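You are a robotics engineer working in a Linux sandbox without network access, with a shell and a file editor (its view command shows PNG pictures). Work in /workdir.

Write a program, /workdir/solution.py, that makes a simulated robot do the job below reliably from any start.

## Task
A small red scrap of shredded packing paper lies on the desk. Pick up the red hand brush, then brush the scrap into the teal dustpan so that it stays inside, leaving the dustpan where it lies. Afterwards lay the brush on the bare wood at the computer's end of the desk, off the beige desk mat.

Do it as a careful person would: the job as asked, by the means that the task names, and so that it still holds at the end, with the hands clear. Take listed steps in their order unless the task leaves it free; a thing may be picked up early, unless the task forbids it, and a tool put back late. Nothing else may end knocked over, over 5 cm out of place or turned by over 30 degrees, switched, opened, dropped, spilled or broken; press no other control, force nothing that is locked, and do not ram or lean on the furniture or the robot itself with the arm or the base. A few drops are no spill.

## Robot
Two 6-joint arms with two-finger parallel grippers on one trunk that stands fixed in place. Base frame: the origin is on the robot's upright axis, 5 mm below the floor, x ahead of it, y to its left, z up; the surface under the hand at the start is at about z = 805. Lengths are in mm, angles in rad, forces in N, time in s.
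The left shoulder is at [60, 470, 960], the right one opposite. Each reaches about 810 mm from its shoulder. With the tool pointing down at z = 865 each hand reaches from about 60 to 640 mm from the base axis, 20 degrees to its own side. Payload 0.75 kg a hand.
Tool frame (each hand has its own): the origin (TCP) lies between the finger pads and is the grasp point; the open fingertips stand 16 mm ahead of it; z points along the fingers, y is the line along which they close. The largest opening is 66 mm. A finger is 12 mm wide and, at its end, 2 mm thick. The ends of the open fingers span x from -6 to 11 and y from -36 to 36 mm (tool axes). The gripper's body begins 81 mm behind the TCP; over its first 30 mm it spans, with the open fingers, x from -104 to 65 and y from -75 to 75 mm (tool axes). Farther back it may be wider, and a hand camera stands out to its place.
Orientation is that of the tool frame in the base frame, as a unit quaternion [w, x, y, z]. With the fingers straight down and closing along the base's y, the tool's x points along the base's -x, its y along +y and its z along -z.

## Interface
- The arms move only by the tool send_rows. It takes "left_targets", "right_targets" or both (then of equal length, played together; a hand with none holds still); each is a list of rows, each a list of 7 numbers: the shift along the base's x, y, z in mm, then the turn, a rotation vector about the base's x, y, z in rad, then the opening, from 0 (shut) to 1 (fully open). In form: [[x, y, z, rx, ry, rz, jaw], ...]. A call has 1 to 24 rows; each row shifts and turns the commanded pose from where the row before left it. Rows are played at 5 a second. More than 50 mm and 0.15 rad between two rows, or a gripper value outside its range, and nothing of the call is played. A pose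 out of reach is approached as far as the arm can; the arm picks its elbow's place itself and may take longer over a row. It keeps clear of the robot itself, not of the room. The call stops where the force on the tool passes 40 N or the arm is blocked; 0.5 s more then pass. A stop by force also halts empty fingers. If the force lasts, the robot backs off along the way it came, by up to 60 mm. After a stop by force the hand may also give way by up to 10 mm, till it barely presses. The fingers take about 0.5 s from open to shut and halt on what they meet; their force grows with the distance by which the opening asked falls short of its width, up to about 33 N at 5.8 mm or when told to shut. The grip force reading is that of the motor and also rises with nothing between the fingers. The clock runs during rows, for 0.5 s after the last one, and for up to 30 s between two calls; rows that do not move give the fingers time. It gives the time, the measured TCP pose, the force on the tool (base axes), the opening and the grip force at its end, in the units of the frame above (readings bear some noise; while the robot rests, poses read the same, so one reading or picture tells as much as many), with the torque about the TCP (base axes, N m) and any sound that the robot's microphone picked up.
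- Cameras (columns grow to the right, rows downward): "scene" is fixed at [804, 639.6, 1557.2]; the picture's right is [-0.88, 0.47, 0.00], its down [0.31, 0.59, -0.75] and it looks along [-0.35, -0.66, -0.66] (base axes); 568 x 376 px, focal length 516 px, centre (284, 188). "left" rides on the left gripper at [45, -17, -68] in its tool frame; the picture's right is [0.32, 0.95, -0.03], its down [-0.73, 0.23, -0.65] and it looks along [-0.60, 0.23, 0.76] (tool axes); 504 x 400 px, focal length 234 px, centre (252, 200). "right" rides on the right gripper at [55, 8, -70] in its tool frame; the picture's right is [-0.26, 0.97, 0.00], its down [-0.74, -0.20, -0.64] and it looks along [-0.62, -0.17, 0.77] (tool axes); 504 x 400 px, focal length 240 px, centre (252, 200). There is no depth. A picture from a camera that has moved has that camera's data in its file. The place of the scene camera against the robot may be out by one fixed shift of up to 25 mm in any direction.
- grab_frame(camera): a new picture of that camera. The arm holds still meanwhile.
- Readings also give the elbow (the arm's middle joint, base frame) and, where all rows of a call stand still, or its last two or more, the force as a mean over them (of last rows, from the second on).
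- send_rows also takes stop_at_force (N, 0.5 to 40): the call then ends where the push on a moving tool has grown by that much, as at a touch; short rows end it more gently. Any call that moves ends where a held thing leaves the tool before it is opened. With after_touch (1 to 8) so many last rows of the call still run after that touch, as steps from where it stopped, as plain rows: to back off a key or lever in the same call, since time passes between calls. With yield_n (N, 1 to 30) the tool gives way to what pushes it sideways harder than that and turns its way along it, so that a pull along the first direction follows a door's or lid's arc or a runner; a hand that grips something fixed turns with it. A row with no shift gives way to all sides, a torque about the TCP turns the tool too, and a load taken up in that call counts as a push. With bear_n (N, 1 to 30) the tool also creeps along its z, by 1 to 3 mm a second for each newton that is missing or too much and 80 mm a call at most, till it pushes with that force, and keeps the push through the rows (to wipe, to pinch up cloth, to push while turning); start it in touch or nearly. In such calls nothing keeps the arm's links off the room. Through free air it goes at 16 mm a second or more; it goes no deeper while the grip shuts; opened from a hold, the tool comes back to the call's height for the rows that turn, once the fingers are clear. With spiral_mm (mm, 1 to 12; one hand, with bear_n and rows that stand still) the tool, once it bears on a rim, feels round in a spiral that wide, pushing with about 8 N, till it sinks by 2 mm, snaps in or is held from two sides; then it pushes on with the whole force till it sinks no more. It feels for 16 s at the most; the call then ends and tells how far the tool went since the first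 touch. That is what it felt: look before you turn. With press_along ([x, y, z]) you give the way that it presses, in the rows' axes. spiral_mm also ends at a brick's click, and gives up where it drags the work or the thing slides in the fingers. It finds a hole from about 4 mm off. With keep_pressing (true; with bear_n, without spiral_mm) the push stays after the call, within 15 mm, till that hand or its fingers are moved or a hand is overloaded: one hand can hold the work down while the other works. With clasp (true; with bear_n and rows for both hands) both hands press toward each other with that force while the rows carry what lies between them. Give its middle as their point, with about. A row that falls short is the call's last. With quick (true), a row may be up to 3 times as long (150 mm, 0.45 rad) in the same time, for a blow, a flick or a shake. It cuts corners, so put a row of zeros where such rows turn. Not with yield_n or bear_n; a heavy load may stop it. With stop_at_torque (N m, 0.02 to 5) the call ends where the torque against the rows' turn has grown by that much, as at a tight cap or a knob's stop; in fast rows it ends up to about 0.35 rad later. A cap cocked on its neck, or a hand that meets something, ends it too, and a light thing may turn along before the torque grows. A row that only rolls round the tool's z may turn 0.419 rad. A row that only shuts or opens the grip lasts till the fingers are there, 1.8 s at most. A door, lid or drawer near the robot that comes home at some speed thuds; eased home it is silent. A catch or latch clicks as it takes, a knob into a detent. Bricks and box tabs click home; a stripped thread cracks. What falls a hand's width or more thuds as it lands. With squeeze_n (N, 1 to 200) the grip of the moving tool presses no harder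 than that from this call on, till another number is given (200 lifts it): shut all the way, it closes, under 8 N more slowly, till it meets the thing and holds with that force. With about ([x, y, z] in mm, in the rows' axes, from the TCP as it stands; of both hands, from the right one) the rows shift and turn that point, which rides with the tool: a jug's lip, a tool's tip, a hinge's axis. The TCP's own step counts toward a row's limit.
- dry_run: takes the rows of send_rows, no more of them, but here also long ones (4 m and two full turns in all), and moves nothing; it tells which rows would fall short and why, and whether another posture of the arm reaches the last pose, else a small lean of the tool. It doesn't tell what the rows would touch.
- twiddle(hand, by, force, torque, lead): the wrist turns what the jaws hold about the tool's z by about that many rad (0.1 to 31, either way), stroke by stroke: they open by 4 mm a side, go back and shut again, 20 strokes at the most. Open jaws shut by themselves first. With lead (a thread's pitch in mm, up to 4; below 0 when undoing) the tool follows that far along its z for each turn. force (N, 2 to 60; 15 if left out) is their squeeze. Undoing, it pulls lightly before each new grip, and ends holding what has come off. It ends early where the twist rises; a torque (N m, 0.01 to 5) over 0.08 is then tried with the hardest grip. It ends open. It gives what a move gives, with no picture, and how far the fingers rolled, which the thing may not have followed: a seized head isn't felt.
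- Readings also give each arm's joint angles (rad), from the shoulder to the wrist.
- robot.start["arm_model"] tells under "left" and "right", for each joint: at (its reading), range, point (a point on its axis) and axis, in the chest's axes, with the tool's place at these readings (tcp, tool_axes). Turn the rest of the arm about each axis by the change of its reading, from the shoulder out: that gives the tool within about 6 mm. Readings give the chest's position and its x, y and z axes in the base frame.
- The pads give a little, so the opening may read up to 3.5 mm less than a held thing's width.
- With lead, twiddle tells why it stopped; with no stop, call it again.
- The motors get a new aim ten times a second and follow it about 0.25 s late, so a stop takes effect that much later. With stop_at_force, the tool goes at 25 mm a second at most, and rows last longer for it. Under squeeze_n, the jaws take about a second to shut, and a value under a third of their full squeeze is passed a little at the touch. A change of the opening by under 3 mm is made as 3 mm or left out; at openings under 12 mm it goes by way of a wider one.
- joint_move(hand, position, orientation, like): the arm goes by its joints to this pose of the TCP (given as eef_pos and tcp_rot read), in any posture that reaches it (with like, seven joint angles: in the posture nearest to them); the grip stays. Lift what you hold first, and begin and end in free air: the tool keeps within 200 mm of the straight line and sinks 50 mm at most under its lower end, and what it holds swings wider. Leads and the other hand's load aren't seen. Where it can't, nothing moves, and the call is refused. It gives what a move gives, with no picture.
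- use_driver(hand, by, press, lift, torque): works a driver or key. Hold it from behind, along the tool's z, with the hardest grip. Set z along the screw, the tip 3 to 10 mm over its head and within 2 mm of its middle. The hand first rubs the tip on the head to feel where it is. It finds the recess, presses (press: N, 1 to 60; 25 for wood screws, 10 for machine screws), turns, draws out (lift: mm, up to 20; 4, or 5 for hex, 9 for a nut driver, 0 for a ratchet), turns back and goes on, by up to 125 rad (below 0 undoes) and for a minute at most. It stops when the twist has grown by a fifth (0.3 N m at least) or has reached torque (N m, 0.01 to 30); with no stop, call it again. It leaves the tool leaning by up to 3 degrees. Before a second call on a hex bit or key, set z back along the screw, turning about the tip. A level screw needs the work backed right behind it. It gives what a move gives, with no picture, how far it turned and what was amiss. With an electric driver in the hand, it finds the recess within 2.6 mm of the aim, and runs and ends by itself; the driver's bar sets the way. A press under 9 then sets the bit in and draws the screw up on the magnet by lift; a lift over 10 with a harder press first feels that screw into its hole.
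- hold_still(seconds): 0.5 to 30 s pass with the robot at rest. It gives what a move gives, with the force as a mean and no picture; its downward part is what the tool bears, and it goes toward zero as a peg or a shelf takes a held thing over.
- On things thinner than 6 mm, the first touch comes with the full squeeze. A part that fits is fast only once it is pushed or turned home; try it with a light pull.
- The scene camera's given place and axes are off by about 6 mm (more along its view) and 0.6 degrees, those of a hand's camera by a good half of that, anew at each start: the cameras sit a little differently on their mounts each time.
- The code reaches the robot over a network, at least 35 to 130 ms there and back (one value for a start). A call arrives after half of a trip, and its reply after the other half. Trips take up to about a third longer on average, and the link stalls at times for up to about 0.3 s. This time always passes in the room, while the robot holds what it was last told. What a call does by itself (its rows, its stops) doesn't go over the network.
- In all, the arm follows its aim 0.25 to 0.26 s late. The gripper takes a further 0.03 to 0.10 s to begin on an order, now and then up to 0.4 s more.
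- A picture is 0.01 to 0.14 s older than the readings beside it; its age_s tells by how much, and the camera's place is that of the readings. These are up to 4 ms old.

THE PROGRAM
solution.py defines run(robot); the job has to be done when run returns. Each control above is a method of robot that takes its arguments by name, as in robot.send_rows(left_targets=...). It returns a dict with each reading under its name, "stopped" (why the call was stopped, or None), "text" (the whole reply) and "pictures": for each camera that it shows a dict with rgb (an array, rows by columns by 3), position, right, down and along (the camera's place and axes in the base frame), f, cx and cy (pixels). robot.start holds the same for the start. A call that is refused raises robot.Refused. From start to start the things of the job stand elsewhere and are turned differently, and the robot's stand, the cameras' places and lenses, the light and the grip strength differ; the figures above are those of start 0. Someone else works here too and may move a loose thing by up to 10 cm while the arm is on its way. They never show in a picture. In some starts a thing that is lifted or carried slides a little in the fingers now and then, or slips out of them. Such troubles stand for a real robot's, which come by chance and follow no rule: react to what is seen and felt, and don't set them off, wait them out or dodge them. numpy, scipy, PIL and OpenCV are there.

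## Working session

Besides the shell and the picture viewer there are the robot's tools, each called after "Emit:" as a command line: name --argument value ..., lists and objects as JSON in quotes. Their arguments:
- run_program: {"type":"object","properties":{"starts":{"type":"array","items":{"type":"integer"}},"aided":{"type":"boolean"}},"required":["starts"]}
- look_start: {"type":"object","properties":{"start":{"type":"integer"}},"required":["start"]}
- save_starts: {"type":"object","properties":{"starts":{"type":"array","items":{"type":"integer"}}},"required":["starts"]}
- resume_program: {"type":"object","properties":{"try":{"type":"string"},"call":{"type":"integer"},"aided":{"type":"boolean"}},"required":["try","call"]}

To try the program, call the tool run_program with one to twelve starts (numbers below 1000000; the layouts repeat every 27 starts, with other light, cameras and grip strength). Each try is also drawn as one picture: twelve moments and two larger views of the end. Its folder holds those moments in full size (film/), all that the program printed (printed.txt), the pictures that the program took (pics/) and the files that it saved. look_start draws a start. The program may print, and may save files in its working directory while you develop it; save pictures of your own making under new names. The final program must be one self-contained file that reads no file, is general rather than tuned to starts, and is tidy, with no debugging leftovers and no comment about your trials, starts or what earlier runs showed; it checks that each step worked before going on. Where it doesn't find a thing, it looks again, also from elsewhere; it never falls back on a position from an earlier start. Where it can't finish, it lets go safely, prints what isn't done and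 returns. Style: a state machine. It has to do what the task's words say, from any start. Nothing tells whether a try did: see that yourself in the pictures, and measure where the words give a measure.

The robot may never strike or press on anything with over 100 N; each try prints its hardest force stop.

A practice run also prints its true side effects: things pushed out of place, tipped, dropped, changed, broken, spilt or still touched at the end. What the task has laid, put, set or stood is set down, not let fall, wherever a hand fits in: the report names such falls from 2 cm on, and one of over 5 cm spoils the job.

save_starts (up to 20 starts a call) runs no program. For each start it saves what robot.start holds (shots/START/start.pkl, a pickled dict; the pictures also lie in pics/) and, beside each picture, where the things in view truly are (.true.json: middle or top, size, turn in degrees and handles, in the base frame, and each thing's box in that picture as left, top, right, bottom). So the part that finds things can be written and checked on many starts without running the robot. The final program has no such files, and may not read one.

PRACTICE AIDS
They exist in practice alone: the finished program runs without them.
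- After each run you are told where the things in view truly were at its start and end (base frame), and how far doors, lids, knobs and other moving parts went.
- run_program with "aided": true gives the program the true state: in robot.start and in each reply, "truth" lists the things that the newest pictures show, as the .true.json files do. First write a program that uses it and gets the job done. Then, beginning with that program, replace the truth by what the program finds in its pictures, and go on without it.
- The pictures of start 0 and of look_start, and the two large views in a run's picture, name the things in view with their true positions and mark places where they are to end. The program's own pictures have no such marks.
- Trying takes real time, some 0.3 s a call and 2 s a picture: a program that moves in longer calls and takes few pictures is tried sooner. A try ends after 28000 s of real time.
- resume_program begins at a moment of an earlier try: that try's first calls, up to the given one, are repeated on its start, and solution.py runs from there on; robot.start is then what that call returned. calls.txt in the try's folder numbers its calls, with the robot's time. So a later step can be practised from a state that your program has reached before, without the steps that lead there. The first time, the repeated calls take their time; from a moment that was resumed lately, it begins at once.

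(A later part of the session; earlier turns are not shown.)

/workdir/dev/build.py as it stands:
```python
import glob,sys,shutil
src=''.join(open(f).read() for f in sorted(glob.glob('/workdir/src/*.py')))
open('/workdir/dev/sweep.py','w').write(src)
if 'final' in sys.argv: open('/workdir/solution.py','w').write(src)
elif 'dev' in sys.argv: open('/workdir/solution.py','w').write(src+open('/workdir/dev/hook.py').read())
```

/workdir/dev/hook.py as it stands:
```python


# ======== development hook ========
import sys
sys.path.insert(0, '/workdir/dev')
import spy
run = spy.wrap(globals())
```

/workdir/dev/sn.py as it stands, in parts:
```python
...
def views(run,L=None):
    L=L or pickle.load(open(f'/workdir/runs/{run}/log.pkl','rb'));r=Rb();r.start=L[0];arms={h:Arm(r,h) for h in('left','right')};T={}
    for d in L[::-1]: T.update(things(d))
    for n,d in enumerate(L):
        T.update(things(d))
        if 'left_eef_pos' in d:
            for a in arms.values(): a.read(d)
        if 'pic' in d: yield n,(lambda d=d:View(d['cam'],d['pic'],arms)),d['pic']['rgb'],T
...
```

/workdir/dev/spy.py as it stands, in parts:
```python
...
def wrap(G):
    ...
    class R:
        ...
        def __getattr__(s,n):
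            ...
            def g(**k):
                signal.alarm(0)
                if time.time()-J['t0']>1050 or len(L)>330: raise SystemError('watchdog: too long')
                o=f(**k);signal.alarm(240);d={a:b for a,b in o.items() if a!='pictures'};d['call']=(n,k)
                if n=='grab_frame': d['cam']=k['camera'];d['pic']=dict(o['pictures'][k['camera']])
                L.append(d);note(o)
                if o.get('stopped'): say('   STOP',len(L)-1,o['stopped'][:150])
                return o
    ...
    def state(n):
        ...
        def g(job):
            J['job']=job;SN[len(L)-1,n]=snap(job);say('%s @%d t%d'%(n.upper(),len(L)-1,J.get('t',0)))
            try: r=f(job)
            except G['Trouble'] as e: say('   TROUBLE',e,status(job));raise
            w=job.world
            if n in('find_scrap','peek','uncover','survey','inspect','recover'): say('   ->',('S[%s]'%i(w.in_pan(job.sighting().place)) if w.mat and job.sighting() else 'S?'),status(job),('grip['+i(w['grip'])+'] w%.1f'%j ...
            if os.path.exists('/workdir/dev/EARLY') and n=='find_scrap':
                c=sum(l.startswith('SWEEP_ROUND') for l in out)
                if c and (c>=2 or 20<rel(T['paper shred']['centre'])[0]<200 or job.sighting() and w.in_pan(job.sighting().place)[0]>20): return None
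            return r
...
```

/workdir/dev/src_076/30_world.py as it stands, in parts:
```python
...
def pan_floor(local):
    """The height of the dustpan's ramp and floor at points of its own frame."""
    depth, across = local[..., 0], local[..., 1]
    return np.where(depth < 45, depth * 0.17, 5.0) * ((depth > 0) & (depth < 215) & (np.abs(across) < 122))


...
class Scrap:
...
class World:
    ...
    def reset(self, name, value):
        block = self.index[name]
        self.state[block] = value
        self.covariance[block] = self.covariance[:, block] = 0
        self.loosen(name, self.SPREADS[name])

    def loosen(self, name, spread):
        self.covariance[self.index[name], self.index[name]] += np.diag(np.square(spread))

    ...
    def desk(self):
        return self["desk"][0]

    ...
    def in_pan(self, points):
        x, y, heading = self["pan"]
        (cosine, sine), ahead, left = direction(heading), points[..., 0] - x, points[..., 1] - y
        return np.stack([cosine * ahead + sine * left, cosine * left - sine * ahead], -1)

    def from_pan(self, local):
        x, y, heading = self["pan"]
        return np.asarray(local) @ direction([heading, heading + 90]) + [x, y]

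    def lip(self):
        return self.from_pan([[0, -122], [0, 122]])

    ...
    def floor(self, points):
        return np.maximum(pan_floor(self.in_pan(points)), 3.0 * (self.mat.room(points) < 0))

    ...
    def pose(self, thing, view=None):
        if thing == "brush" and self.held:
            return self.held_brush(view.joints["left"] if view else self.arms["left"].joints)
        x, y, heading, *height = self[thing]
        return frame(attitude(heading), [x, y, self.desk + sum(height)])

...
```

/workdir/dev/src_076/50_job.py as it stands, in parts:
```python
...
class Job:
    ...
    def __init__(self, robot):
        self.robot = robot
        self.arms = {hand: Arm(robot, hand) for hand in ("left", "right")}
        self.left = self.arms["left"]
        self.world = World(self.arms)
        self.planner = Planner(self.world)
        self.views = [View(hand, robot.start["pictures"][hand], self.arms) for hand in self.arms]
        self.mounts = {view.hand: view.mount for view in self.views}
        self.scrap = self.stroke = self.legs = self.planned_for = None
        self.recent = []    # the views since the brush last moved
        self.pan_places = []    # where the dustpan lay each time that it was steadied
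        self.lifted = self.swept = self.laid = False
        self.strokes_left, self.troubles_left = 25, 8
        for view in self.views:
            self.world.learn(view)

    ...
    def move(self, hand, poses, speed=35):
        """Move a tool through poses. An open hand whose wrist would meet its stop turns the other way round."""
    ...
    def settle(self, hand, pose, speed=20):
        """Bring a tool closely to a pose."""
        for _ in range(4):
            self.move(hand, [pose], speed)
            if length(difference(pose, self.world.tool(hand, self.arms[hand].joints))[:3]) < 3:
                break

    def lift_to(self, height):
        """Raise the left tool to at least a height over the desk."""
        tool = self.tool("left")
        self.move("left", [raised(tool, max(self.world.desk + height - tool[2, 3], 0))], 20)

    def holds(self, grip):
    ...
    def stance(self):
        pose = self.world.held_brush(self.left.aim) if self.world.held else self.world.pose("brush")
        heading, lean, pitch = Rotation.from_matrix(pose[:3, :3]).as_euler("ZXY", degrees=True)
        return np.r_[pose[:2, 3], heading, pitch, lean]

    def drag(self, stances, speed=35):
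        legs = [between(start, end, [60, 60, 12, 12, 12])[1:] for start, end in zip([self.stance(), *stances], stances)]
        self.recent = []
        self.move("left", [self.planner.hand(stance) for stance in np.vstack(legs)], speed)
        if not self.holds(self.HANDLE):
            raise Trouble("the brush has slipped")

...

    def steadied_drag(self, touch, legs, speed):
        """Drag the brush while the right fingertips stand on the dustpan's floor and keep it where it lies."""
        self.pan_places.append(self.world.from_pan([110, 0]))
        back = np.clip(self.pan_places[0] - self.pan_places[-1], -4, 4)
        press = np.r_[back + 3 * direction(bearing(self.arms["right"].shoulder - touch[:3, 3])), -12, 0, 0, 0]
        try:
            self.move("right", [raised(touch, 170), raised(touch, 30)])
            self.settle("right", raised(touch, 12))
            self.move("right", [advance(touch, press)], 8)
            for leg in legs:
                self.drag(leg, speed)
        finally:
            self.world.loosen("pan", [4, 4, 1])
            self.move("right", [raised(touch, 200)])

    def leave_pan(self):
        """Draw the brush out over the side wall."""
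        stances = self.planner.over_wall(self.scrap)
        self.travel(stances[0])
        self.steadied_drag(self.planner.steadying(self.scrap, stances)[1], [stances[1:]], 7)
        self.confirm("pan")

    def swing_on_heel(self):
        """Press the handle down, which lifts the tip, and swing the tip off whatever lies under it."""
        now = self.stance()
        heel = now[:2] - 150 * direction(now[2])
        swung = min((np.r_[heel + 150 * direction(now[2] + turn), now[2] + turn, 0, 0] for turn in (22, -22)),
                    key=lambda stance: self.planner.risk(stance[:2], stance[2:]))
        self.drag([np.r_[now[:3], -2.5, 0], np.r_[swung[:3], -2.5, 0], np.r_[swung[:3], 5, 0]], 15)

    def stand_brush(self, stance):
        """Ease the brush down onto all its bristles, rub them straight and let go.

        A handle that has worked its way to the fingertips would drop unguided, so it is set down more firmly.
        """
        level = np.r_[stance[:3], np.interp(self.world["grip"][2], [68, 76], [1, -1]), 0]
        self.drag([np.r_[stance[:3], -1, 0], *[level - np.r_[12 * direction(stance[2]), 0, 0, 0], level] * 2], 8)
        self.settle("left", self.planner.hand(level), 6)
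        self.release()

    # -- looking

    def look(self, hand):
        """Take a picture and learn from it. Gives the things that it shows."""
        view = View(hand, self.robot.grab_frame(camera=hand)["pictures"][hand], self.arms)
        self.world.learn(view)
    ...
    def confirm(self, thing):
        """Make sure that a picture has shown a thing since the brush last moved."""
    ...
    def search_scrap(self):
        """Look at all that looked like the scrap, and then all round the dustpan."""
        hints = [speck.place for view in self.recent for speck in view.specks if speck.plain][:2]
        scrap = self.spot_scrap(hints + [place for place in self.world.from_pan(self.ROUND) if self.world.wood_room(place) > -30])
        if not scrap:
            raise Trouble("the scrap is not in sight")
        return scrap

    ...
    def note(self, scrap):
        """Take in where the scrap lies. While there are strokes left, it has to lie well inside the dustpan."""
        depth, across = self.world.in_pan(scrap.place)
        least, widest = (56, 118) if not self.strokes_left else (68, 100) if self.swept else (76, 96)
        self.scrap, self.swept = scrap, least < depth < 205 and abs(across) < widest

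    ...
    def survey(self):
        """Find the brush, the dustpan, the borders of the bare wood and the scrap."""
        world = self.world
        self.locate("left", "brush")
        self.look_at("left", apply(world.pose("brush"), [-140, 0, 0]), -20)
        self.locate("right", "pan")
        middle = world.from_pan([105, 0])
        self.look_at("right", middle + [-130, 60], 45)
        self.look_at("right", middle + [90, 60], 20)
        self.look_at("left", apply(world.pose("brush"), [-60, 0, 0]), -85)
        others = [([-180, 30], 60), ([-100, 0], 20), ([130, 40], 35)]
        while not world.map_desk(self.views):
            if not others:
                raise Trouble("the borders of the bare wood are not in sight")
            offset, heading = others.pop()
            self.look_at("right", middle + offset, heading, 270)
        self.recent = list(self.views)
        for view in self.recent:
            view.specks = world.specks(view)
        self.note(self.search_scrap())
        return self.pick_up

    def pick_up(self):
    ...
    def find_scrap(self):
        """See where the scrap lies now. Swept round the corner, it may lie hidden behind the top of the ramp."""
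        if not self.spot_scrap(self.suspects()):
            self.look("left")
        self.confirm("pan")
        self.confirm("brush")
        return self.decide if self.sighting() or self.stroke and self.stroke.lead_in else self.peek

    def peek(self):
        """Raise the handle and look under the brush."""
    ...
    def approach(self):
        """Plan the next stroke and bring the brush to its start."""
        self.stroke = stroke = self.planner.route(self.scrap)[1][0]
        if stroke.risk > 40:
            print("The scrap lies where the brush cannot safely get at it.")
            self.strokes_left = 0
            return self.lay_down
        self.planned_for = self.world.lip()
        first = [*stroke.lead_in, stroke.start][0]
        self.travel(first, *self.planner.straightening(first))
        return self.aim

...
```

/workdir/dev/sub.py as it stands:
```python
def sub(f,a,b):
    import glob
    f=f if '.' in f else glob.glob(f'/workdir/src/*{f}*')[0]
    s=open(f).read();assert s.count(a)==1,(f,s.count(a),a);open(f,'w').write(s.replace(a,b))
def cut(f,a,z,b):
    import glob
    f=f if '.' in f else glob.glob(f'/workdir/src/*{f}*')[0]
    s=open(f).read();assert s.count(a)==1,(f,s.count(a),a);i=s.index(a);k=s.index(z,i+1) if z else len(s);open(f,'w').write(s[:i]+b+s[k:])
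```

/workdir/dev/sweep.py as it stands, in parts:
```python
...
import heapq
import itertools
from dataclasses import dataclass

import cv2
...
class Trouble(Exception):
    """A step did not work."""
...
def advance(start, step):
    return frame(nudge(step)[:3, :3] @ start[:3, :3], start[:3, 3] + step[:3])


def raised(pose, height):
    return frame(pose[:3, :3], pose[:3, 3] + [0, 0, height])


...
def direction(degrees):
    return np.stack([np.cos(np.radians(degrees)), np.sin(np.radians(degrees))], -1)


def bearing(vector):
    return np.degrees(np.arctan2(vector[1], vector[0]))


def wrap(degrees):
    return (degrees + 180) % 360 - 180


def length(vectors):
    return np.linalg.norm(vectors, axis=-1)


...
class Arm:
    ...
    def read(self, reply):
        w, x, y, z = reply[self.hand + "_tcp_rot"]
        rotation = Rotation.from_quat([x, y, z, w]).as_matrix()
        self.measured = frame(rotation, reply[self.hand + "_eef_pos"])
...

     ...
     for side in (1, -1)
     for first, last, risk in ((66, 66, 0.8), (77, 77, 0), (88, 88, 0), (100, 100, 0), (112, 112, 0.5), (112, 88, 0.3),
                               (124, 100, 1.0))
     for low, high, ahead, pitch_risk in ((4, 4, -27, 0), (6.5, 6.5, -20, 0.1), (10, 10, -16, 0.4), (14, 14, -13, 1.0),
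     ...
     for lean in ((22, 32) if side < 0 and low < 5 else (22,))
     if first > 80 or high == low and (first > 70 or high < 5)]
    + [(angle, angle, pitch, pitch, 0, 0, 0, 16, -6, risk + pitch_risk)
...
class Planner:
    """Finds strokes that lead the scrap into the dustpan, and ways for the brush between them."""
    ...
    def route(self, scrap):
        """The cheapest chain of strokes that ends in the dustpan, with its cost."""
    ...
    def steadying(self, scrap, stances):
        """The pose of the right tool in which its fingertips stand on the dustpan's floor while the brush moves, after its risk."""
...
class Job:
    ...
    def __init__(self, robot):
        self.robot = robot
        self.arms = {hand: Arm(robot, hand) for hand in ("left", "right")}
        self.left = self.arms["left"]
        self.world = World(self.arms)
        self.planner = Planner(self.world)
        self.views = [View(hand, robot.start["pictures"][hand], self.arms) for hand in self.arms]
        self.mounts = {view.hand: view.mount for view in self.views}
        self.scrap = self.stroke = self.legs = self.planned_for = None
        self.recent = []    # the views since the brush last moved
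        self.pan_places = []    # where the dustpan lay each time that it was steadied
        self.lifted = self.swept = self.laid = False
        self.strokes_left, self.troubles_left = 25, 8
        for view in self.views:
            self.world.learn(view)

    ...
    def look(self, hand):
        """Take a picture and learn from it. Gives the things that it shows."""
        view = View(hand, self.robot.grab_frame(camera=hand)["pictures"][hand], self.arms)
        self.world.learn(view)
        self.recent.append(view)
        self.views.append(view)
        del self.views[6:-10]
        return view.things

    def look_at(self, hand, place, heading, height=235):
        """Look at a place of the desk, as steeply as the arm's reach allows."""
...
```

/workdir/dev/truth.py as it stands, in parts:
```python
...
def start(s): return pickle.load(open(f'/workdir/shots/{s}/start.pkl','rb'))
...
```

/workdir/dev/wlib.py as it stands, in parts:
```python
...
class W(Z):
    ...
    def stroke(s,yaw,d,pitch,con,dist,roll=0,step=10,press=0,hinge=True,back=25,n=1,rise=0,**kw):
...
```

```bash
cd /workdir/dev; cat > ed.py <<'EOF'
from sub import *
sub('head','import itertools\n','import itertools\nfrom contextlib import contextmanager\n')
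sub('plan','''(112, 88, 0.3),
                               (124, 100, 1.0))''','''(112, 88, 0.3),
                               (124, 100, 1.0), (100, 86, 0.1), (92, 76, 0.2))''')
sub('plan','''     if first > 80 or high == low and (first > 70 or high < 5)]''','''     if high < 5 or first > 110 or first == last and first > (70 if high == low else 80)]''')
sub('job','''        self.scrap = self.stroke = self.legs = self.planned_for = None
''','''        self.scrap = self.stroke = self.legs = self.planned_for = self.pan_home = None
''')
sub('job','''        self.pan_places = []    # where the dustpan lay each time that it was steadied
''','')
sub('job','self.strokes_left, self.troubles_left = 25, 8','self.strokes_left, self.slides_left, self.troubles_left = 25, 3, 8')
sub('job','''    def lift_to(self, height):
        """Raise the left tool to at least a height over the desk."""
        tool = self.tool("left")
        self.move("left", [raised(tool, max(self.world.desk + height - tool[2, 3], 0))], 20)
''','''    def lift_to(self, height, hand="left", speed=20):
        """Raise a tool to at least a height over the desk."""
        tool = self.tool(hand)
        self.move(hand, [raised(tool, max(self.world.desk + height - tool[2, 3], 0))], speed)
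''')
s=open('/workdir/src/50_job.py').read()
a=s.index('    def steadied_drag(');b=s.index('    def leave_pan')
s=s[:a]+'''    def pan_drift(self):
        """How far the dustpan's middle has shifted since the sweeping began, and by how many degrees it has turned."""
        x, y, heading = self.pan_home
        return self.world.from_pan([150, 0]) - [x, y] - 150 * direction(heading), wrap(self.world["pan"][2] - heading)

    @contextmanager
    def fingers_on_pan(self, touch):
        """Stand the right fingertips on the dustpan's floor, which keeps it from sliding."""
        lean = 3 * direction(bearing(self.arms["right"].shoulder - touch[:3, 3])) - np.clip(self.pan_drift()[0] / 2, -4, 4)
        try:
            self.move("right", [raised(touch, 170), raised(touch, 30)])
            self.settle("right", raised(touch, 12))
            self.move("right", [advance(touch, np.r_[lean, -12, 0, 0, 0])], 8)
            yield
        finally:
            self.world.loosen("pan", [4, 4, 1])
            self.lift_to(220, "right", 35)

    def steadied_drag(self, touch, legs, speed):
        with self.fingers_on_pan(touch):
            for leg in legs:
                self.drag(leg, speed)

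'''+s[b:]
open('/workdir/src/50_job.py','w').write(s)
sub('job','''        self.stroke = stroke = self.planner.route(self.scrap)[1][0]
        if stroke.risk > 40:
            print("The scrap lies where the brush cannot safely get at it.")
            self.strokes_left = 0
            return self.lay_down
''','''        if self.pan_home is None:
            self.pan_home = self.world["pan"].copy()
        self.stroke = stroke = self.planner.route(self.scrap)[1][0]
        local = self.world.in_pan(self.scrap.place)
        if stroke.risk > (3 if local[0] > 66 and pan_floor(local) else 40):
            self.strokes_left = 0
            self.note(self.scrap)
            return self.lay_down
''')
sub('job','''        """Plan the next stroke and bring the brush to its start."""''','''        """Plan the next stroke and bring the brush to its start. For a scrap already behind the ramp, little is risked."""''')
sub('job','''        self.confirm("brush")
        shift = np.r_''','''        self.confirm("brush")
        if self.world.floor(self.stroke.target):
            self.confirm("pan")
        shift = np.r_''')
sub('job','''        self.confirm("pan")
        if length(self.world.lip() - lip).max() > 12:
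            raise Trouble("the dustpan has moved")
        self.stand_brush(rest)
        return self.inspect
''','''        self.confirm("pan")
        shift, turn = self.pan_drift()
        if self.slides_left and (length(shift) > 28 or abs(turn) > 15):
            return self.put_back
        if length(self.world.lip() - lip).max() > 12:
            raise Trouble("the dustpan has moved")
        self.stand_brush(rest)
        return self.inspect

    def put_back(self):
        """Slide the dustpan, which the brush has shifted, back toward where it lay."""
        world = self.world
        self.slides_left -= 1
        risk, touch = self.planner.steadying(self.scrap, self.stance()[None])
        if risk < 6:
            local, way = world.in_pan(self.scrap.place), self.pan_home - world["pan"]
            with self.fingers_on_pan(touch):
                hold = np.linalg.inv(world.pose("pan")) @ self.tool("right")
                world.reset("pan", world["pan"] + 0.7 * np.r_[way[:2], wrap(way[2])])
                self.recent = []
                self.move("right", [world.pose("pan") @ hold], 8)
            self.scrap = Scrap(world.from_pan(local), self.scrap.half)
            self.confirm("pan")
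        return self.lay_down
''')
sub('job','''        self.note(self.search_scrap())
        return self.pick_up''','''        self.note(self.search_scrap())
        self.pan_home = world["pan"].copy()
        return self.pick_up''')
sub('job','''        if self.pan_home is None:
            self.pan_home = self.world["pan"].copy()
''','''        if self.planned_for is None:
            self.pan_home = self.world["pan"].copy()
''')
EOF
python ed.py; python build.py dev; grep -n "def floor" -A6 ../src/30_world.py; grep -n "def reset" -A8 ../src/30_world.py; sed -n 66,92p ../src/30_world.py
cat > e78.py <<'EOF'
from tw import *
for a in sys.argv[1:]:
    s,u,v,ang=map(int,a.split(','));w,S=world(s);p=Planner(w)
    c,ch=p.route(Scrap(w.from_pan([u,v]),12*direction(ang+w['pan'][2])))
    print(a,'%.1f'%c,*['| %sphi%d/%d h%d p%d-%d r%.1f >%d,%d'%('C '*bool(k.lead_in),k.slant,round(k.slant+k.start[2]-k.end[2]),k.start[2],k.start[3],k.end[3],k.risk,*w.in_pan(k.target).round()) for k in ch])
EOF
(python e78.py 22,95,-105,90 22,45,-108,90 22,50,-25,0 12,50,20,0 0,110,-104,0 0,110,104,0 3,68,-40,90 13,70,-50,90 > a.txt & python e10.py 12 22 14 > b.txt; wait); cut -c1-260 a.txt b.txt
```

```text
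153:    def floor(self, points):
154-        return np.maximum(pan_floor(self.in_pan(points)), 3.0 * (self.mat.room(points) < 0))
155-
156-    def plate_room(self, points):
157-        """How far points, given with their heights over the desk, are from the plate that carries the arms."""
158-        return np.maximum(points[..., 0] - 180, points[..., 2] + self.desk - 836)
159-
103:    def reset(self, name, value):
104-        block = self.index[name]
105-        self.state[block] = value
106-        self.covariance[block] = self.covariance[:, block] = 0
107-        self.loosen(name, self.SPREADS[name])
108-
109-    def loosen(self, name, spread):
110-        self.covariance[self.index[name], self.index[name]] += np.diag(np.square(spread))
111-

    def extent(self, way):
        return np.abs(way @ self.half) + 2.5


class World:
    """A Kalman filter over the errors of arms and cameras and the places of things."""

    SPREADS = {
        "left": [0.02, 0.012, 0.012, 0.04, 0.04, 0.03], "left camera": [3.5] * 3 + [0.006] * 3,
        "right": [0.02, 0.012, 0.012, 0.04, 0.04, 0.03], "right camera": [3.5] * 3 + [0.006] * 3,
        "shake": [0.7] * 3 + [0.002] * 3,       # of a single picture
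        "desk": [12],                           # height
        "pan": [30, 30, 10],                    # x, y, heading
        "brush": [30, 30, 10, 1.5],             # x, y, heading, height over the desk
        "grip": [4, 1, 3],                      # the TCP in the brush's frame
        "rise": [3],                            # of the held brush's tip over the desk
    }
    WOOD_WIDTH = 435    # from the mat to the end of the desk
    WOOD_DEPTH = 509    # from the desk's front edge to the leg of the shelf
    OVERHANG = 35       # of the shelf

    def __init__(self, arms):
        self.arms = arms
        ends = np.cumsum([len(spread) for spread in self.SPREADS.values()])
        self.index = {name: slice(end - len(spread), end) for (name, spread), end in zip(self.SPREADS.items(), ends)}
        self.state, self.covariance = np.zeros(ends[-1]), np.zeros((ends[-1], ends[-1]))
22,95,-105,90 51.3 | phi88/88 h-5 p14-14 r40.9 >-75,-45 | phi88/88 h-75 p4-4 r0.1 >-75,45 | phi-92/-76 h0 p4-4 r2.9 >84,8
22,45,-108,90 16.9 | phi88/88 h-5 p10-10 r3.1 >-75,-66 | phi88/88 h-76 p4-4 r0.1 >-75,45 | phi-92/-76 h0 p4-4 r2.9 >84,8
22,50,-25,0 2.6 | phi-92/-76 h-8 p4-4 r0.5 >98,-45
12,50,20,0 1.5 | phi-92/-76 h-11 p4-4 r0.3 >115,-8
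0,110,-104,0 60.7 | phi-88/-88 h-90 p10-10 r53.7 >-48,-100 | phi100/100 h-78 p4-4 r0.4 >115,-45
0,110,104,0 53.6 | phi-88/-88 h-54 p6-6 r48.9 >-75,-24 | phi88/88 h-85 p4-4 r0.5 >115,-24
3,68,-40,90 4.0 | phi193/193 h-27 p30-30 r2.0 >98,-45
13,70,-50,90 4.8 | phi193/193 h-42 p30-30 r2.4 >115,-66
12 7.1 28.2s [  38. -186.] | phi88/88 h0 p10-10 r0.5 >-75,-160 a79 | phi92/76 h-82 p4-4 r0.3 >-75,45 a79 | phi-100/-86 h6 p4-4 r1.2 >84,8 a86
22 9.8 26.8s [ 107. -160.] | phi180/180 h-83 p22-22 r1.4 >-48,-146 a84 | phi88/88 h-76 p6-6 r0.2 >-48,24 a84 | phi-92/-76 h0 p4-4 r3.0 >84,-8 a78
14 4.1 14.1s [ -74. -110.] | phi112/88 h-113 p4-4 r1.9 >115,-45 a6
```

```bash
cd /workdir/dev; cat > ed.py <<'EOF'
from sub import *
sub('job','''        self.pan_home = world["pan"].copy()
        return self.pick_up''','''        return self.pick_up''')
sub('job','''        if self.planned_for is None:
            self.pan_home = self.world["pan"].copy()
''','')
sub('job','''        del self.views[6:-10]
''','''        del self.views[6:-10]
        if self.planned_for is None:
            self.pan_home = self.world["pan"].copy()
''')
sub('job','''        self.scrap = self.stroke = self.legs = self.planned_for = self.pan_home = None
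''','''        self.scrap = self.stroke = self.legs = None
        self.pan_home = None        # where the dustpan lay before the first stroke
        self.planned_for = None     # where its lip lay when the last stroke was planned
''')
sub('job','self.recent = []    # the','self.recent = []            # the')
sub('job','(3 if local[0] > 66','(4 if local[0] > 66')
sub('spy.py',">1050 or",">1200 or")
sub('spy.py',"""            try: r=f(job)
""","""            if n=='lay_down' and os.path.exists('/workdir/dev/SHIFT') and not job.world.faces_away and not J.get('sh'): J['sh']=1;job.pan_home=job.pan_home+[35,20,6]
            try: r=f(job)
""")
sub('spy.py',"'inspect','recover'): say","'inspect','recover','put_back'): say")
EOF
python ed.py; python build.py dev; rm -f EARLY; touch SHIFT; python -m pyflakes sweep.py 2>&1 | head -5; python -c "import sweep"
```

```text
python3.13: No module named pyflakes
```

Emit:
run_program --starts '[876,886,902,905,913,894,904,914]' --aided true

```text
start 876: the program ran to its end; ended at 258 s after 101 calls; force stops 0; side effects: none; picture: runs/078_start876/film.png
truly, at the start (base frame, mm): hand brush middle [467.0, 182.0, 835.0], turned -92.0 degrees; paper shred middle [362.0, -53.0, 795.0], turned -23.0 degrees; dustpan top [561.0, -115.0, 798.0], turned 100.0 degrees; standing desk right end top [548.0, -82.0, 793.0], turned -92.0 degrees; desk up button middle [280.0, -118.0, 730.0], slid to -0.0 (shut 0.0, open 2.0); desk sitting height button middle [278.0, -176.0, 730.0], slid to -0.0 (shut 0.0, open 2.0); desk down button middle [279.0, -147.0, 730.0], slid to -0.0 (shut 0.0, open 2.0); desk standing height button middle [277.0, -205.0, 730.0], slid to -0.0 (shut 0.0, open 2.0); dustpan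 middle [568.0, -152.0, 825.0], turned 100.0 degrees; mouse middle [622.0, 297.0, 816.0], turned -104.0 degrees; computer glass door middle [531.0, -471.0, 919.0], turned to 0.0 degrees (shut 0.0, open 100.0)
truly, at the end (base frame, mm): hand brush middle [392.0, -69.0, 832.0], turned -81.0 degrees; paper shred middle [609.0, -54.0, 800.0], turned -2.0 degrees; dustpan top [597.0, -100.0, 799.0], turned 101.0 degrees; standing desk right end top [548.0, -82.0, 794.0], turned -92.0 degrees; dustpan middle [604.0, -138.0, 825.0], turned 101.0 degrees; computer glass door middle [531.0, -471.0, 919.0], turned to 0.0 degrees (shut 0.0, open 100.0); keycap box middle [884.0, -78.0, 848.0], turned -95.0 degrees; mini radio tuning dial middle [855.0, 104.0, 1005.0], turned to 0.0 degrees (shut 0.0, open 270.0); mouse middle [622.0, 297.0, 817.0], turned -104.0 degrees; mini radio middle [896.0, 127.0, 990.0], turned -92.0 degrees; toadstool figure middle [891.0, 127.0, 1093.0], turned -72.0 degrees
truly, parts that move: desk up button slides from 0 (shut) to 2 (open) mm: -0 at the start, -0 to -0 on the way, -0 at the end; desk sitting height button slides from 0 (shut) to 2 (open) mm: -0 at the start, -0 to -0 on the way, -0 at the end; desk down button slides from 0 (shut) to 2 (open) mm: -0 at the start, -0 to -0 on the way, -0 at the end; desk standing height button slides from 0 (shut) to 2 (open) mm: -0 at the start, -0 to -0 on the way, -0 at the end; computer glass door turns from 0 (shut) to 100 (open) degrees: 0 at the start, 0 to 0 on the way, 0 at the end; mini radio tuning dial turns from 0 (shut) to 270 (open) degrees: 0 at the start, 0 to 0 on the way, 0 at the end; desk keyboard second alt key slides from 0 (shut) to 4 (open) mm: -0 at the start, -0 to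 -0 on the way, -0 at the end; desk keyboard second control key slides from 0 (shut) to 4 (open) mm: -0 at the start, -0 to -0 on the way, -0 at the end
strokes 2 troubles 0 t 258.0 wall 1195 cpu 82
   -> S[91 19]  TRUE S[90 21 a77 t90] dpan[36 14 1] berr[0 -3 z1 y-0.3]

start 886: the program ran to its end; ended at 240 s after 84 calls; force stops 0; side effects: none; picture: runs/078_start886/film.png
truly, at the start (base frame, mm): hand brush middle [434.0, 158.0, 836.0], turned -91.0 degrees; paper shred middle [335.0, -135.0, 796.0], turned -175.0 degrees; dustpan top [498.0, -128.0, 799.0], turned 102.0 degrees; standing desk right end top [518.0, -105.0, 794.0], turned -91.0 degrees; dustpan middle [505.0, -165.0, 826.0], turned 102.0 degrees; desk down button middle [250.0, -173.0, 731.0], slid to -0.0 (shut 0.0, open 2.0); desk up button middle [250.0, -144.0, 731.0], slid to -0.0 (shut 0.0, open 2.0); desk sitting height button middle [249.0, -202.0, 731.0], slid to -0.0 (shut 0.0, open 2.0); desk standing height button middle [248.0, -230.0, 731.0], slid to -0.0 (shut 0.0, open 2.0); computer glass door middle [505.0, -494.0, 919.0], turned to 0.0 degrees (shut 0.0, open 100.0); mouse middle [589.0, 275.0, 817.0], turned -103.0 degrees
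truly, at the end (base frame, mm): hand brush middle [322.0, -86.0, 833.0], turned -90.0 degrees; paper shred middle [496.0, -81.0, 800.0], turned 176.0 degrees; dustpan top [528.0, -114.0, 799.0], turned 104.0 degrees; standing desk right end top [518.0, -105.0, 794.0], turned -91.0 degrees; dustpan middle [538.0, -151.0, 826.0], turned 104.0 degrees; computer glass door middle [505.0, -494.0, 919.0], turned to 0.0 degrees (shut 0.0, open 100.0); mouse middle [589.0, 275.0, 817.0], turned -103.0 degrees
truly, parts that move: desk down button slides from 0 (shut) to 2 (open) mm: -0 at the start, -0 to -0 on the way, -0 at the end; desk up button slides from 0 (shut) to 2 (open) mm: -0 at the start, -0 to -0 on the way, -0 at the end; desk sitting height button slides from 0 (shut) to 2 (open) mm: -0 at the start, -0 to -0 on the way, -0 at the end; desk standing height button slides from 0 (shut) to 2 (open) mm: -0 at the start, -0 to -0 on the way, -0 at the end; computer glass door turns from 0 (shut) to 100 (open) degrees: 0 at the start, 0 to 0 on the way, 0 at the end; mini radio power button slides from 0 (shut) to 2 (open) mm: -0 at the start, -0 to -0 on the way, -0 at the end; desk keyboard second control key slides from 0 (shut) to 4 (open) mm: -0 at the start, -0 to -0 on the way, -0 at the end; desk keyboard menu key slides from 0 (shut) to 4 (open) mm: -0 at the start, -0 to -0 on the way, -0 at the end
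strokes 2 troubles 0 t 240.1 wall 1129 cpu 92
   -> S[93 -26]  TRUE S[93 -24 a72 t0] dpan[33 14 2] berr[-2 -3 z0 y-0.4]

start 902: the program ran to its end; ended at 256 s after 85 calls; force stops 0; side effects: hand brush is still touched; picture: runs/078_start902/film.png
truly, at the start (base frame, mm): hand brush middle [450.0, 162.0, 840.0], turned -95.0 degrees; paper shred middle [380.0, -189.0, 800.0], turned 37.0 degrees; dustpan top [532.0, -151.0, 804.0], turned 95.0 degrees; standing desk right end top [517.0, -106.0, 798.0], turned -95.0 degrees; desk sitting height button middle [242.0, -185.0, 735.0], slid to -0.0 (shut 0.0, open 2.0); desk down button middle [244.0, -156.0, 735.0], slid to -0.0 (shut 0.0, open 2.0); desk standing height button middle [239.0, -214.0, 735.0], slid to -0.0 (shut 0.0, open 2.0); desk up button middle [247.0, -127.0, 735.0], slid to -0.0 (shut 0.0, open 2.0); dustpan middle [535.0, -189.0, 830.0], turned 95.0 degrees; computer glass door middle [478.0, -493.0, 924.0], turned to 0.0 degrees (shut 0.0, open 100.0)
truly, at the end (base frame, mm): hand brush middle [436.0, -109.0, 850.0], turned -9.0 degrees; paper shred middle [558.0, -3.0, 800.0], turned 114.0 degrees; dustpan top [527.0, -153.0, 804.0], turned 96.0 degrees; standing desk right end top [517.0, -106.0, 799.0], turned -95.0 degrees; dustpan middle [531.0, -191.0, 830.0], turned 96.0 degrees; computer glass door middle [478.0, -493.0, 924.0], turned to 0.0 degrees (shut 0.0, open 100.0); keycap box middle [846.0, -122.0, 853.0], turned -92.0 degrees; mini radio tuning dial middle [833.0, 63.0, 1010.0], turned to 0.0 degrees (shut 0.0, open 270.0); mini radio power button middle [840.0, 51.0, 976.0], slid to -0.0 (shut 0.0, open 2.0)
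truly, parts that move: desk sitting height button slides from 0 (shut) to 2 (open) mm: -0 at the start, -0 to -0 on the way, -0 at the end; desk down button slides from 0 (shut) to 2 (open) mm: -0 at the start, -0 to -0 on the way, -0 at the end; desk standing height button slides from 0 (shut) to 2 (open) mm: -0 at the start, -0 to -0 on the way, -0 at the end; desk up button slides from 0 (shut) to 2 (open) mm: -0 at the start, -0 to -0 on the way, -0 at the end; computer glass door turns from 0 (shut) to 100 (open) degrees: 0 at the start, 0 to 0 on the way, 0 at the end; desk keyboard menu key slides from 0 (shut) to 4 (open) mm: -0 at the start, -0 to -0 on the way, -0 at the end; desk keyboard function key slides from 0 (shut) to 4 (open) mm: -0 at the start, -0 to -0 on the way, -0 at the end; desk keyboard slash key slides from 0 (shut) to 4 (open) mm: -0 at the start, -0 to -0 on the way, -0 at the end
strokes 3 troubles 0 t 256.4 wall 1203 cpu 99
^^^^^^^^^^^^^^^^^^^^^^^^^^^^^^^^^^^^^^^^^^^^^^^^^^^^^^^^^^^^^^^^^^^^^^^^
  File "solution.py", line 1488, in w

start 905: the program ran to its end; ended at 142 s after 74 calls; force stops 0; side effects: none; picture: runs/078_start905/film.png
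truly, at the start (base frame, mm): hand brush middle [438.0, 182.0, 833.0], turned -91.0 degrees; paper shred middle [334.0, -159.0, 793.0], turned -13.0 degrees; dustpan top [566.0, -127.0, 797.0], turned 160.0 degrees; standing desk right end top [522.0, -80.0, 792.0], turned -91.0 degrees; computer glass door middle [510.0, -469.0, 917.0], turned to 0.0 degrees (shut 0.0, open 100.0); dustpan middle [602.0, -140.0, 823.0], turned 160.0 degrees; mouse middle [592.0, 300.0, 815.0], turned -103.0 degrees
truly, at the end (base frame, mm): hand brush middle [372.0, -65.0, 831.0], turned -105.0 degrees; paper shred middle [556.0, -151.0, 798.0], turned -97.0 degrees; dustpan top [584.0, -110.0, 797.0], turned 158.0 degrees; standing desk right end top [522.0, -80.0, 792.0], turned -91.0 degrees; dustpan middle [619.0, -125.0, 824.0], turned 158.0 degrees; computer glass door middle [510.0, -469.0, 917.0], turned to 0.0 degrees (shut 0.0, open 100.0); mouse middle [592.0, 300.0, 815.0], turned -103.0 degrees
truly, parts that move: computer glass door turns from 0 (shut) to 100 (open) degrees: 0 at the start, 0 to 0 on the way, 0 at the end; desk keyboard second control key slides from 0 (shut) to 4 (open) mm: -0 at the start, -0 to -0 on the way, -0 at the end; desk keyboard menu key slides from 0 (shut) to 4 (open) mm: -0 at the start, -0 to -0 on the way, -0 at the end; desk keyboard second shift key slides from 0 (shut) to 4 (open) mm: -0 at the start, -0 to -0 on the way, -0 at the end; desk keyboard enter key slides from 0 (shut) to 4 (open) mm: -0 at the start, -0 to -0 on the way, -0 at the end; desk keyboard backslash key slides from 0 (shut) to 4 (open) mm: -0 at the start, -0 to -0 on the way, -0 at the end; desk keyboard function key slides from 0 (shut) to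 4 (open) mm: -0 at the start, -0 to -0 on the way, -0 at the end; desk keyboard backspace key slides from 0 (shut) to 4 (open) mm: -0 at the start, -0 to -0 on the way, -0 at the end
strokes 1 troubles 0 t 142.0 wall 561 cpu 36
   -> S[122 -45]  TRUE S[123 -48 a105 t0] dpan[17 15 -2] berr[0 -2 z0 y0.2]

start 913: the program ran to its end; ended at 244 s after 92 calls; force stops 0; side effects: none; picture: runs/078_start913/film.png
truly, at the start (base frame, mm): hand brush middle [434.0, 158.0, 836.0], turned -91.0 degrees; paper shred middle [335.0, -135.0, 796.0], turned -175.0 degrees; dustpan top [498.0, -128.0, 799.0], turned 102.0 degrees; standing desk right end top [518.0, -105.0, 794.0], turned -91.0 degrees; dustpan middle [505.0, -165.0, 826.0], turned 102.0 degrees; computer glass door middle [505.0, -494.0, 919.0], turned to 0.0 degrees (shut 0.0, open 100.0); mouse middle [589.0, 275.0, 817.0], turned -103.0 degrees
truly, at the end (base frame, mm): hand brush middle [324.0, -93.0, 833.0], turned -90.0 degrees; paper shred middle [511.0, -79.0, 800.0], turned 140.0 degrees; dustpan top [530.0, -111.0, 799.0], turned 103.0 degrees; standing desk right end top [518.0, -105.0, 794.0], turned -91.0 degrees; dustpan middle [538.0, -148.0, 826.0], turned 103.0 degrees; computer glass door middle [505.0, -494.0, 919.0], turned to 0.0 degrees (shut 0.0, open 100.0); mouse middle [589.0, 275.0, 817.0], turned -103.0 degrees
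truly, parts that move: computer glass door turns from 0 (shut) to 100 (open) degrees: 0 at the start, 0 to 0 on the way, 0 at the end; desk keyboard second control key slides from 0 (shut) to 4 (open) mm: -0 at the start, -0 to -0 on the way, -0 at the end; desk keyboard menu key slides from 0 (shut) to 4 (open) mm: -0 at the start, -0 to -0 on the way, -0 at the end; desk keyboard second shift key slides from 0 (shut) to 4 (open) mm: -0 at the start, -0 to -0 on the way, -0 at the end; desk keyboard enter key slides from 0 (shut) to 4 (open) mm: -0 at the start, -0 to -0 on the way, -0 at the end; monitor power button slides from 0 (shut) to 2 (open) mm: -0 at the start, -0 to -0 on the way, -0 at the end; desk keyboard backslash key slides from 0 (shut) to 4 (open) mm: -0 at the start, -0 to -0 on the way, -0 at the end; mini radio tuning dial turns from 0 (shut) to 270 (open) degrees: 0 at the start, 0 to 0 on the way, 0 at the end
strokes 2 troubles 0 t 243.7 wall 1147 cpu 89
   -> S[95 -15]  TRUE S[98 -11 a37 t0] dpan[33 17 1] berr[1 -4 z-1 y0.1]

start 894: the program ran to its end; ended at 214 s after 97 calls; force stops 0; side effects: none; picture: runs/078_start894/film.png
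truly, at the start (base frame, mm): hand brush middle [458.0, 174.0, 845.0], turned -91.0 degrees; paper shred middle [339.0, -84.0, 804.0], turned -8.0 degrees; dustpan top [609.0, -170.0, 808.0], turned -5.0 degrees; desk standing height button middle [273.0, -215.0, 740.0], slid to -0.0 (shut 0.0, open 2.0); desk sitting height button middle [274.0, -186.0, 740.0], slid to -0.0 (shut 0.0, open 2.0); computer glass door middle [531.0, -477.0, 928.0], turned to 0.0 degrees (shut 0.0, open 100.0); desk down button middle [274.0, -157.0, 740.0], slid to -0.0 (shut 0.0, open 2.0); desk up button middle [275.0, -128.0, 740.0], slid to -0.0 (shut 0.0, open 2.0); dustpan middle [571.0, -167.0, 835.0], turned -5.0 degrees; mouse middle [612.0, 292.0, 826.0], turned -103.0 degrees
truly, at the end (base frame, mm): hand brush middle [535.0, 33.0, 843.0], turned -2.0 degrees; paper shred middle [617.0, -149.0, 809.0], turned -5.0 degrees; dustpan top [604.0, -181.0, 809.0], turned -6.0 degrees; standing desk right end top [543.0, -88.0, 804.0], turned -91.0 degrees; dustpan middle [567.0, -177.0, 835.0], turned -6.0 degrees; mouse middle [612.0, 292.0, 826.0], turned -103.0 degrees; mini radio tuning dial middle [847.0, 102.0, 1014.0], turned to 0.0 degrees (shut 0.0, open 270.0); mini radio power button middle [854.0, 91.0, 980.0], slid to -0.0 (shut 0.0, open 2.0); computer glass door middle [531.0, -477.0, 928.0], turned to 0.0 degrees (shut 0.0, open 100.0); keycap box middle [882.0, -80.0, 857.0], turned -96.0 degrees; mini radio middle [887.0, 125.0, 999.0], turned -91.0 degrees; toadstool figure middle [882.0, 125.0, 1103.0], turned -71.0 degrees; monitor power button middle [837.0, 206.0, 1015.0], slid to -0.0 (shut 0.0, open 2.0)
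truly, parts that move: desk standing height button slides from 0 (shut) to 2 (open) mm: -0 at the start, -0 to -0 on the way, -0 at the end; desk sitting height button slides from 0 (shut) to 2 (open) mm: -0 at the start, -0 to -0 on the way, -0 at the end; computer glass door turns from 0 (shut) to 100 (open) degrees: 0 at the start, 0 to 0 on the way, 0 at the end; desk down button slides from 0 (shut) to 2 (open) mm: -0 at the start, -0 to -0 on the way, -0 at the end; desk up button slides from 0 (shut) to 2 (open) mm: -0 at the start, -0 to -0 on the way, -0 at the end; desk keyboard second control key slides from 0 (shut) to 4 (open) mm: -0 at the start, -0 to -0 on the way, -0 at the end; desk keyboard second shift key slides from 0 (shut) to 4 (open) mm: -0 at the start, -0 to -0 on the way, -0 at the end; desk keyboard enter key slides from 0 (shut) to 4 (open) mm: -0 at the start, -0 to -0 on the way, -0 at the end
strokes 3 troubles 0 t 213.7 wall 948 cpu 43
   -> S[126 -34]  TRUE S[125 -33 a1 t0] dpan[-4 -10 -1] berr[2 0 z1 y0.7] gap 32/46

start 904: the program ran to its end; ended at 265 s after 110 calls; force stops 0; side effects: none; picture: runs/078_start904/film.png
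truly, at the start (base frame, mm): hand brush middle [449.0, 126.0, 832.0], turned -95.0 degrees; paper shred middle [325.0, -43.0, 792.0], turned -66.0 degrees; dustpan top [543.0, -228.0, 795.0], turned -10.0 degrees; standing desk right end top [517.0, -142.0, 790.0], turned -95.0 degrees; computer glass door middle [481.0, -529.0, 916.0], turned to 0.0 degrees (shut 0.0, open 100.0); dustpan middle [506.0, -221.0, 822.0], turned -10.0 degrees; desk standing height button middle [240.0, -251.0, 727.0], slid to -0.0 (shut 0.0, open 2.0); desk sitting height button middle [243.0, -222.0, 727.0], slid to -0.0 (shut 0.0, open 2.0); desk down button middle [245.0, -193.0, 727.0], slid to -0.0 (shut 0.0, open 2.0); desk up button middle [247.0, -164.0, 727.0], slid to -0.0 (shut 0.0, open 2.0); mouse middle [610.0, 233.0, 813.0], turned -107.0 degrees
truly, at the end (base frame, mm): hand brush middle [513.0, -24.0, 830.0], turned -6.0 degrees; paper shred middle [554.0, -226.0, 796.0], turned -30.0 degrees; dustpan top [538.0, -229.0, 796.0], turned -9.0 degrees; standing desk right end top [517.0, -142.0, 791.0], turned -95.0 degrees; dustpan middle [500.0, -223.0, 823.0], turned -9.0 degrees; mouse middle [610.0, 233.0, 814.0], turned -107.0 degrees; mouse scroll wheel middle [637.0, 218.0, 821.0], turned to -0.0 degrees (shut 0.0, open 360.0); mini radio tuning dial middle [833.0, 29.0, 1002.0], turned to 0.0 degrees (shut 0.0, open 270.0); keycap box middle [850.0, -153.0, 845.0], turned -94.0 degrees; mini radio middle [874.0, 49.0, 987.0], turned -95.0 degrees; computer glass door middle [481.0, -529.0, 916.0], turned to 0.0 degrees (shut 0.0, open 100.0)
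truly, parts that move: computer glass door turns from 0 (shut) to 100 (open) degrees: 0 at the start, 0 to 0 on the way, 0 at the end; desk standing height button slides from 0 (shut) to 2 (open) mm: -0 at the start, -0 to -0 on the way, -0 at the end; desk sitting height button slides from 0 (shut) to 2 (open) mm: -0 at the start, -0 to -0 on the way, -0 at the end; desk down button slides from 0 (shut) to 2 (open) mm: -0 at the start, -0 to -0 on the way, -0 at the end; desk up button slides from 0 (shut) to 2 (open) mm: -0 at the start, -0 to -0 on the way, -0 at the end; desk keyboard enter key slides from 0 (shut) to 4 (open) mm: -0 at the start, -0 to -0 on the way, -0 at the end; desk keyboard backslash key slides from 0 (shut) to 4 (open) mm: -0 at the start, -0 to -0 on the way, -0 at the end; desk keyboard backspace key slides from 0 (shut) to 4 (open) mm: -0 at the start, -0 to -0 on the way, -0 at the end
strokes 3 troubles 0 t 265.4 wall 1200 cpu 69
~~~~~~~~~~~~~~^^^^^^
  File "solution.py", line 1448, in stand_brush
    self.release()
    ~~~~~~~~~~~~^^
  F

start 914: the program ran to its end; ended at 328 s after 146 calls; force stops 0; side effects: hand brush is still touched; picture: runs/078_start914/film.png
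truly, at the start (base frame, mm): hand brush middle [442.0, 166.0, 840.0], turned -93.0 degrees; paper shred middle [322.0, 22.0, 799.0], turned 75.0 degrees; dustpan top [546.0, -173.0, 803.0], turned -21.0 degrees; standing desk right end top [520.0, -98.0, 798.0], turned -93.0 degrees; desk down button middle [250.0, -159.0, 735.0], slid to -0.0 (shut 0.0, open 2.0); desk sitting height button middle [248.0, -188.0, 735.0], slid to -0.0 (shut 0.0, open 2.0); desk standing height button middle [247.0, -217.0, 735.0], slid to -0.0 (shut 0.0, open 2.0); dustpan middle [511.0, -159.0, 830.0], turned -21.0 degrees; mouse middle [599.0, 280.0, 821.0], turned -105.0 degrees; computer glass door middle [497.0, -487.0, 923.0], turned to 0.0 degrees (shut 0.0, open 100.0)
truly, at the end (base frame, mm): hand brush middle [514.0, 85.0, 847.0], turned -47.0 degrees; paper shred middle [697.0, -168.0, 801.0], turned 74.0 degrees; dustpan top [545.0, -177.0, 805.0], turned -21.0 degrees; standing desk right end top [520.0, -98.0, 800.0], turned -93.0 degrees; mouse middle [599.0, 280.0, 823.0], turned -105.0 degrees; dustpan middle [510.0, -163.0, 831.0], turned -21.0 degrees; desk keyboard second control key middle [597.0, 427.0, 829.0], slid to -0.0 (shut 0.0, open 4.0); computer glass door middle [497.0, -487.0, 923.0], turned to 0.0 degrees (shut 0.0, open 100.0); desk keyboard menu key middle [597.0, 451.0, 829.0], slid to -0.0 (shut 0.0, open 4.0); desk keyboard second shift key middle [616.0, 441.0, 829.0], slid to -0.0 (shut 0.0, open 4.0); desk keyboard enter key middle [635.0, 436.0, 829.0], slid to -0.0 (shut 0.0, open 4.0); desk keyboard backslash key middle [654.0, 429.0, 829.0], slid to -0.0 (shut 0.0, open 4.0); desk keyboard function key middle [597.0, 474.0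, 829.0], slid to -0.0 (shut 0.0, open 4.0); desk keyboard backspace key middle [673.0, 433.0, 830.0], slid to -0.0 (shut 0.0, open 4.0); desk keyboard slash key middle [616.0, 476.0, 829.0], slid to -0.0 (shut 0.0, open 4.0); desk keyboard close-bracket key middle [654.0, 452.0, 829.0], slid to -0.0 (shut 0.0, open 4.0)
truly, parts that move: desk down button slides from 0 (shut) to 2 (open) mm: -0 at the start, -0 to -0 on the way, -0 at the end; desk sitting height button slides from 0 (shut) to 2 (open) mm: -0 at the start, -0 to -0 on the way, -0 at the end; desk standing height button slides from 0 (shut) to 2 (open) mm: -0 at the start, -0 to -0 on the way, -0 at the end; computer glass door turns from 0 (shut) to 100 (open) degrees: 0 at the start, 0 to 0 on the way, 0 at the end; desk keyboard second control key slides from 0 (shut) to 4 (open) mm: -0 at the start, -0 to -0 on the way, -0 at the end; desk keyboard menu key slides from 0 (shut) to 4 (open) mm: -0 at the start, -0 to -0 on the way, -0 at the end; desk keyboard second shift key slides from 0 (shut) to 4 (open) mm: -0 at the start, -0 to -0 on the way, -0 at the end; desk keyboard enter key slides from 0 (shut) to 4 (open) mm: -0 at the start, -0 to -0 on the way, -0 at the end
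strokes 4 troubles 0 t 327.6 wall 1205 cpu 70

    self.move("left", [self.planner.hand(stance) for stance in np.vstack(legs)], speed)
    ~~~~~~~~~^^^^^^^^
```

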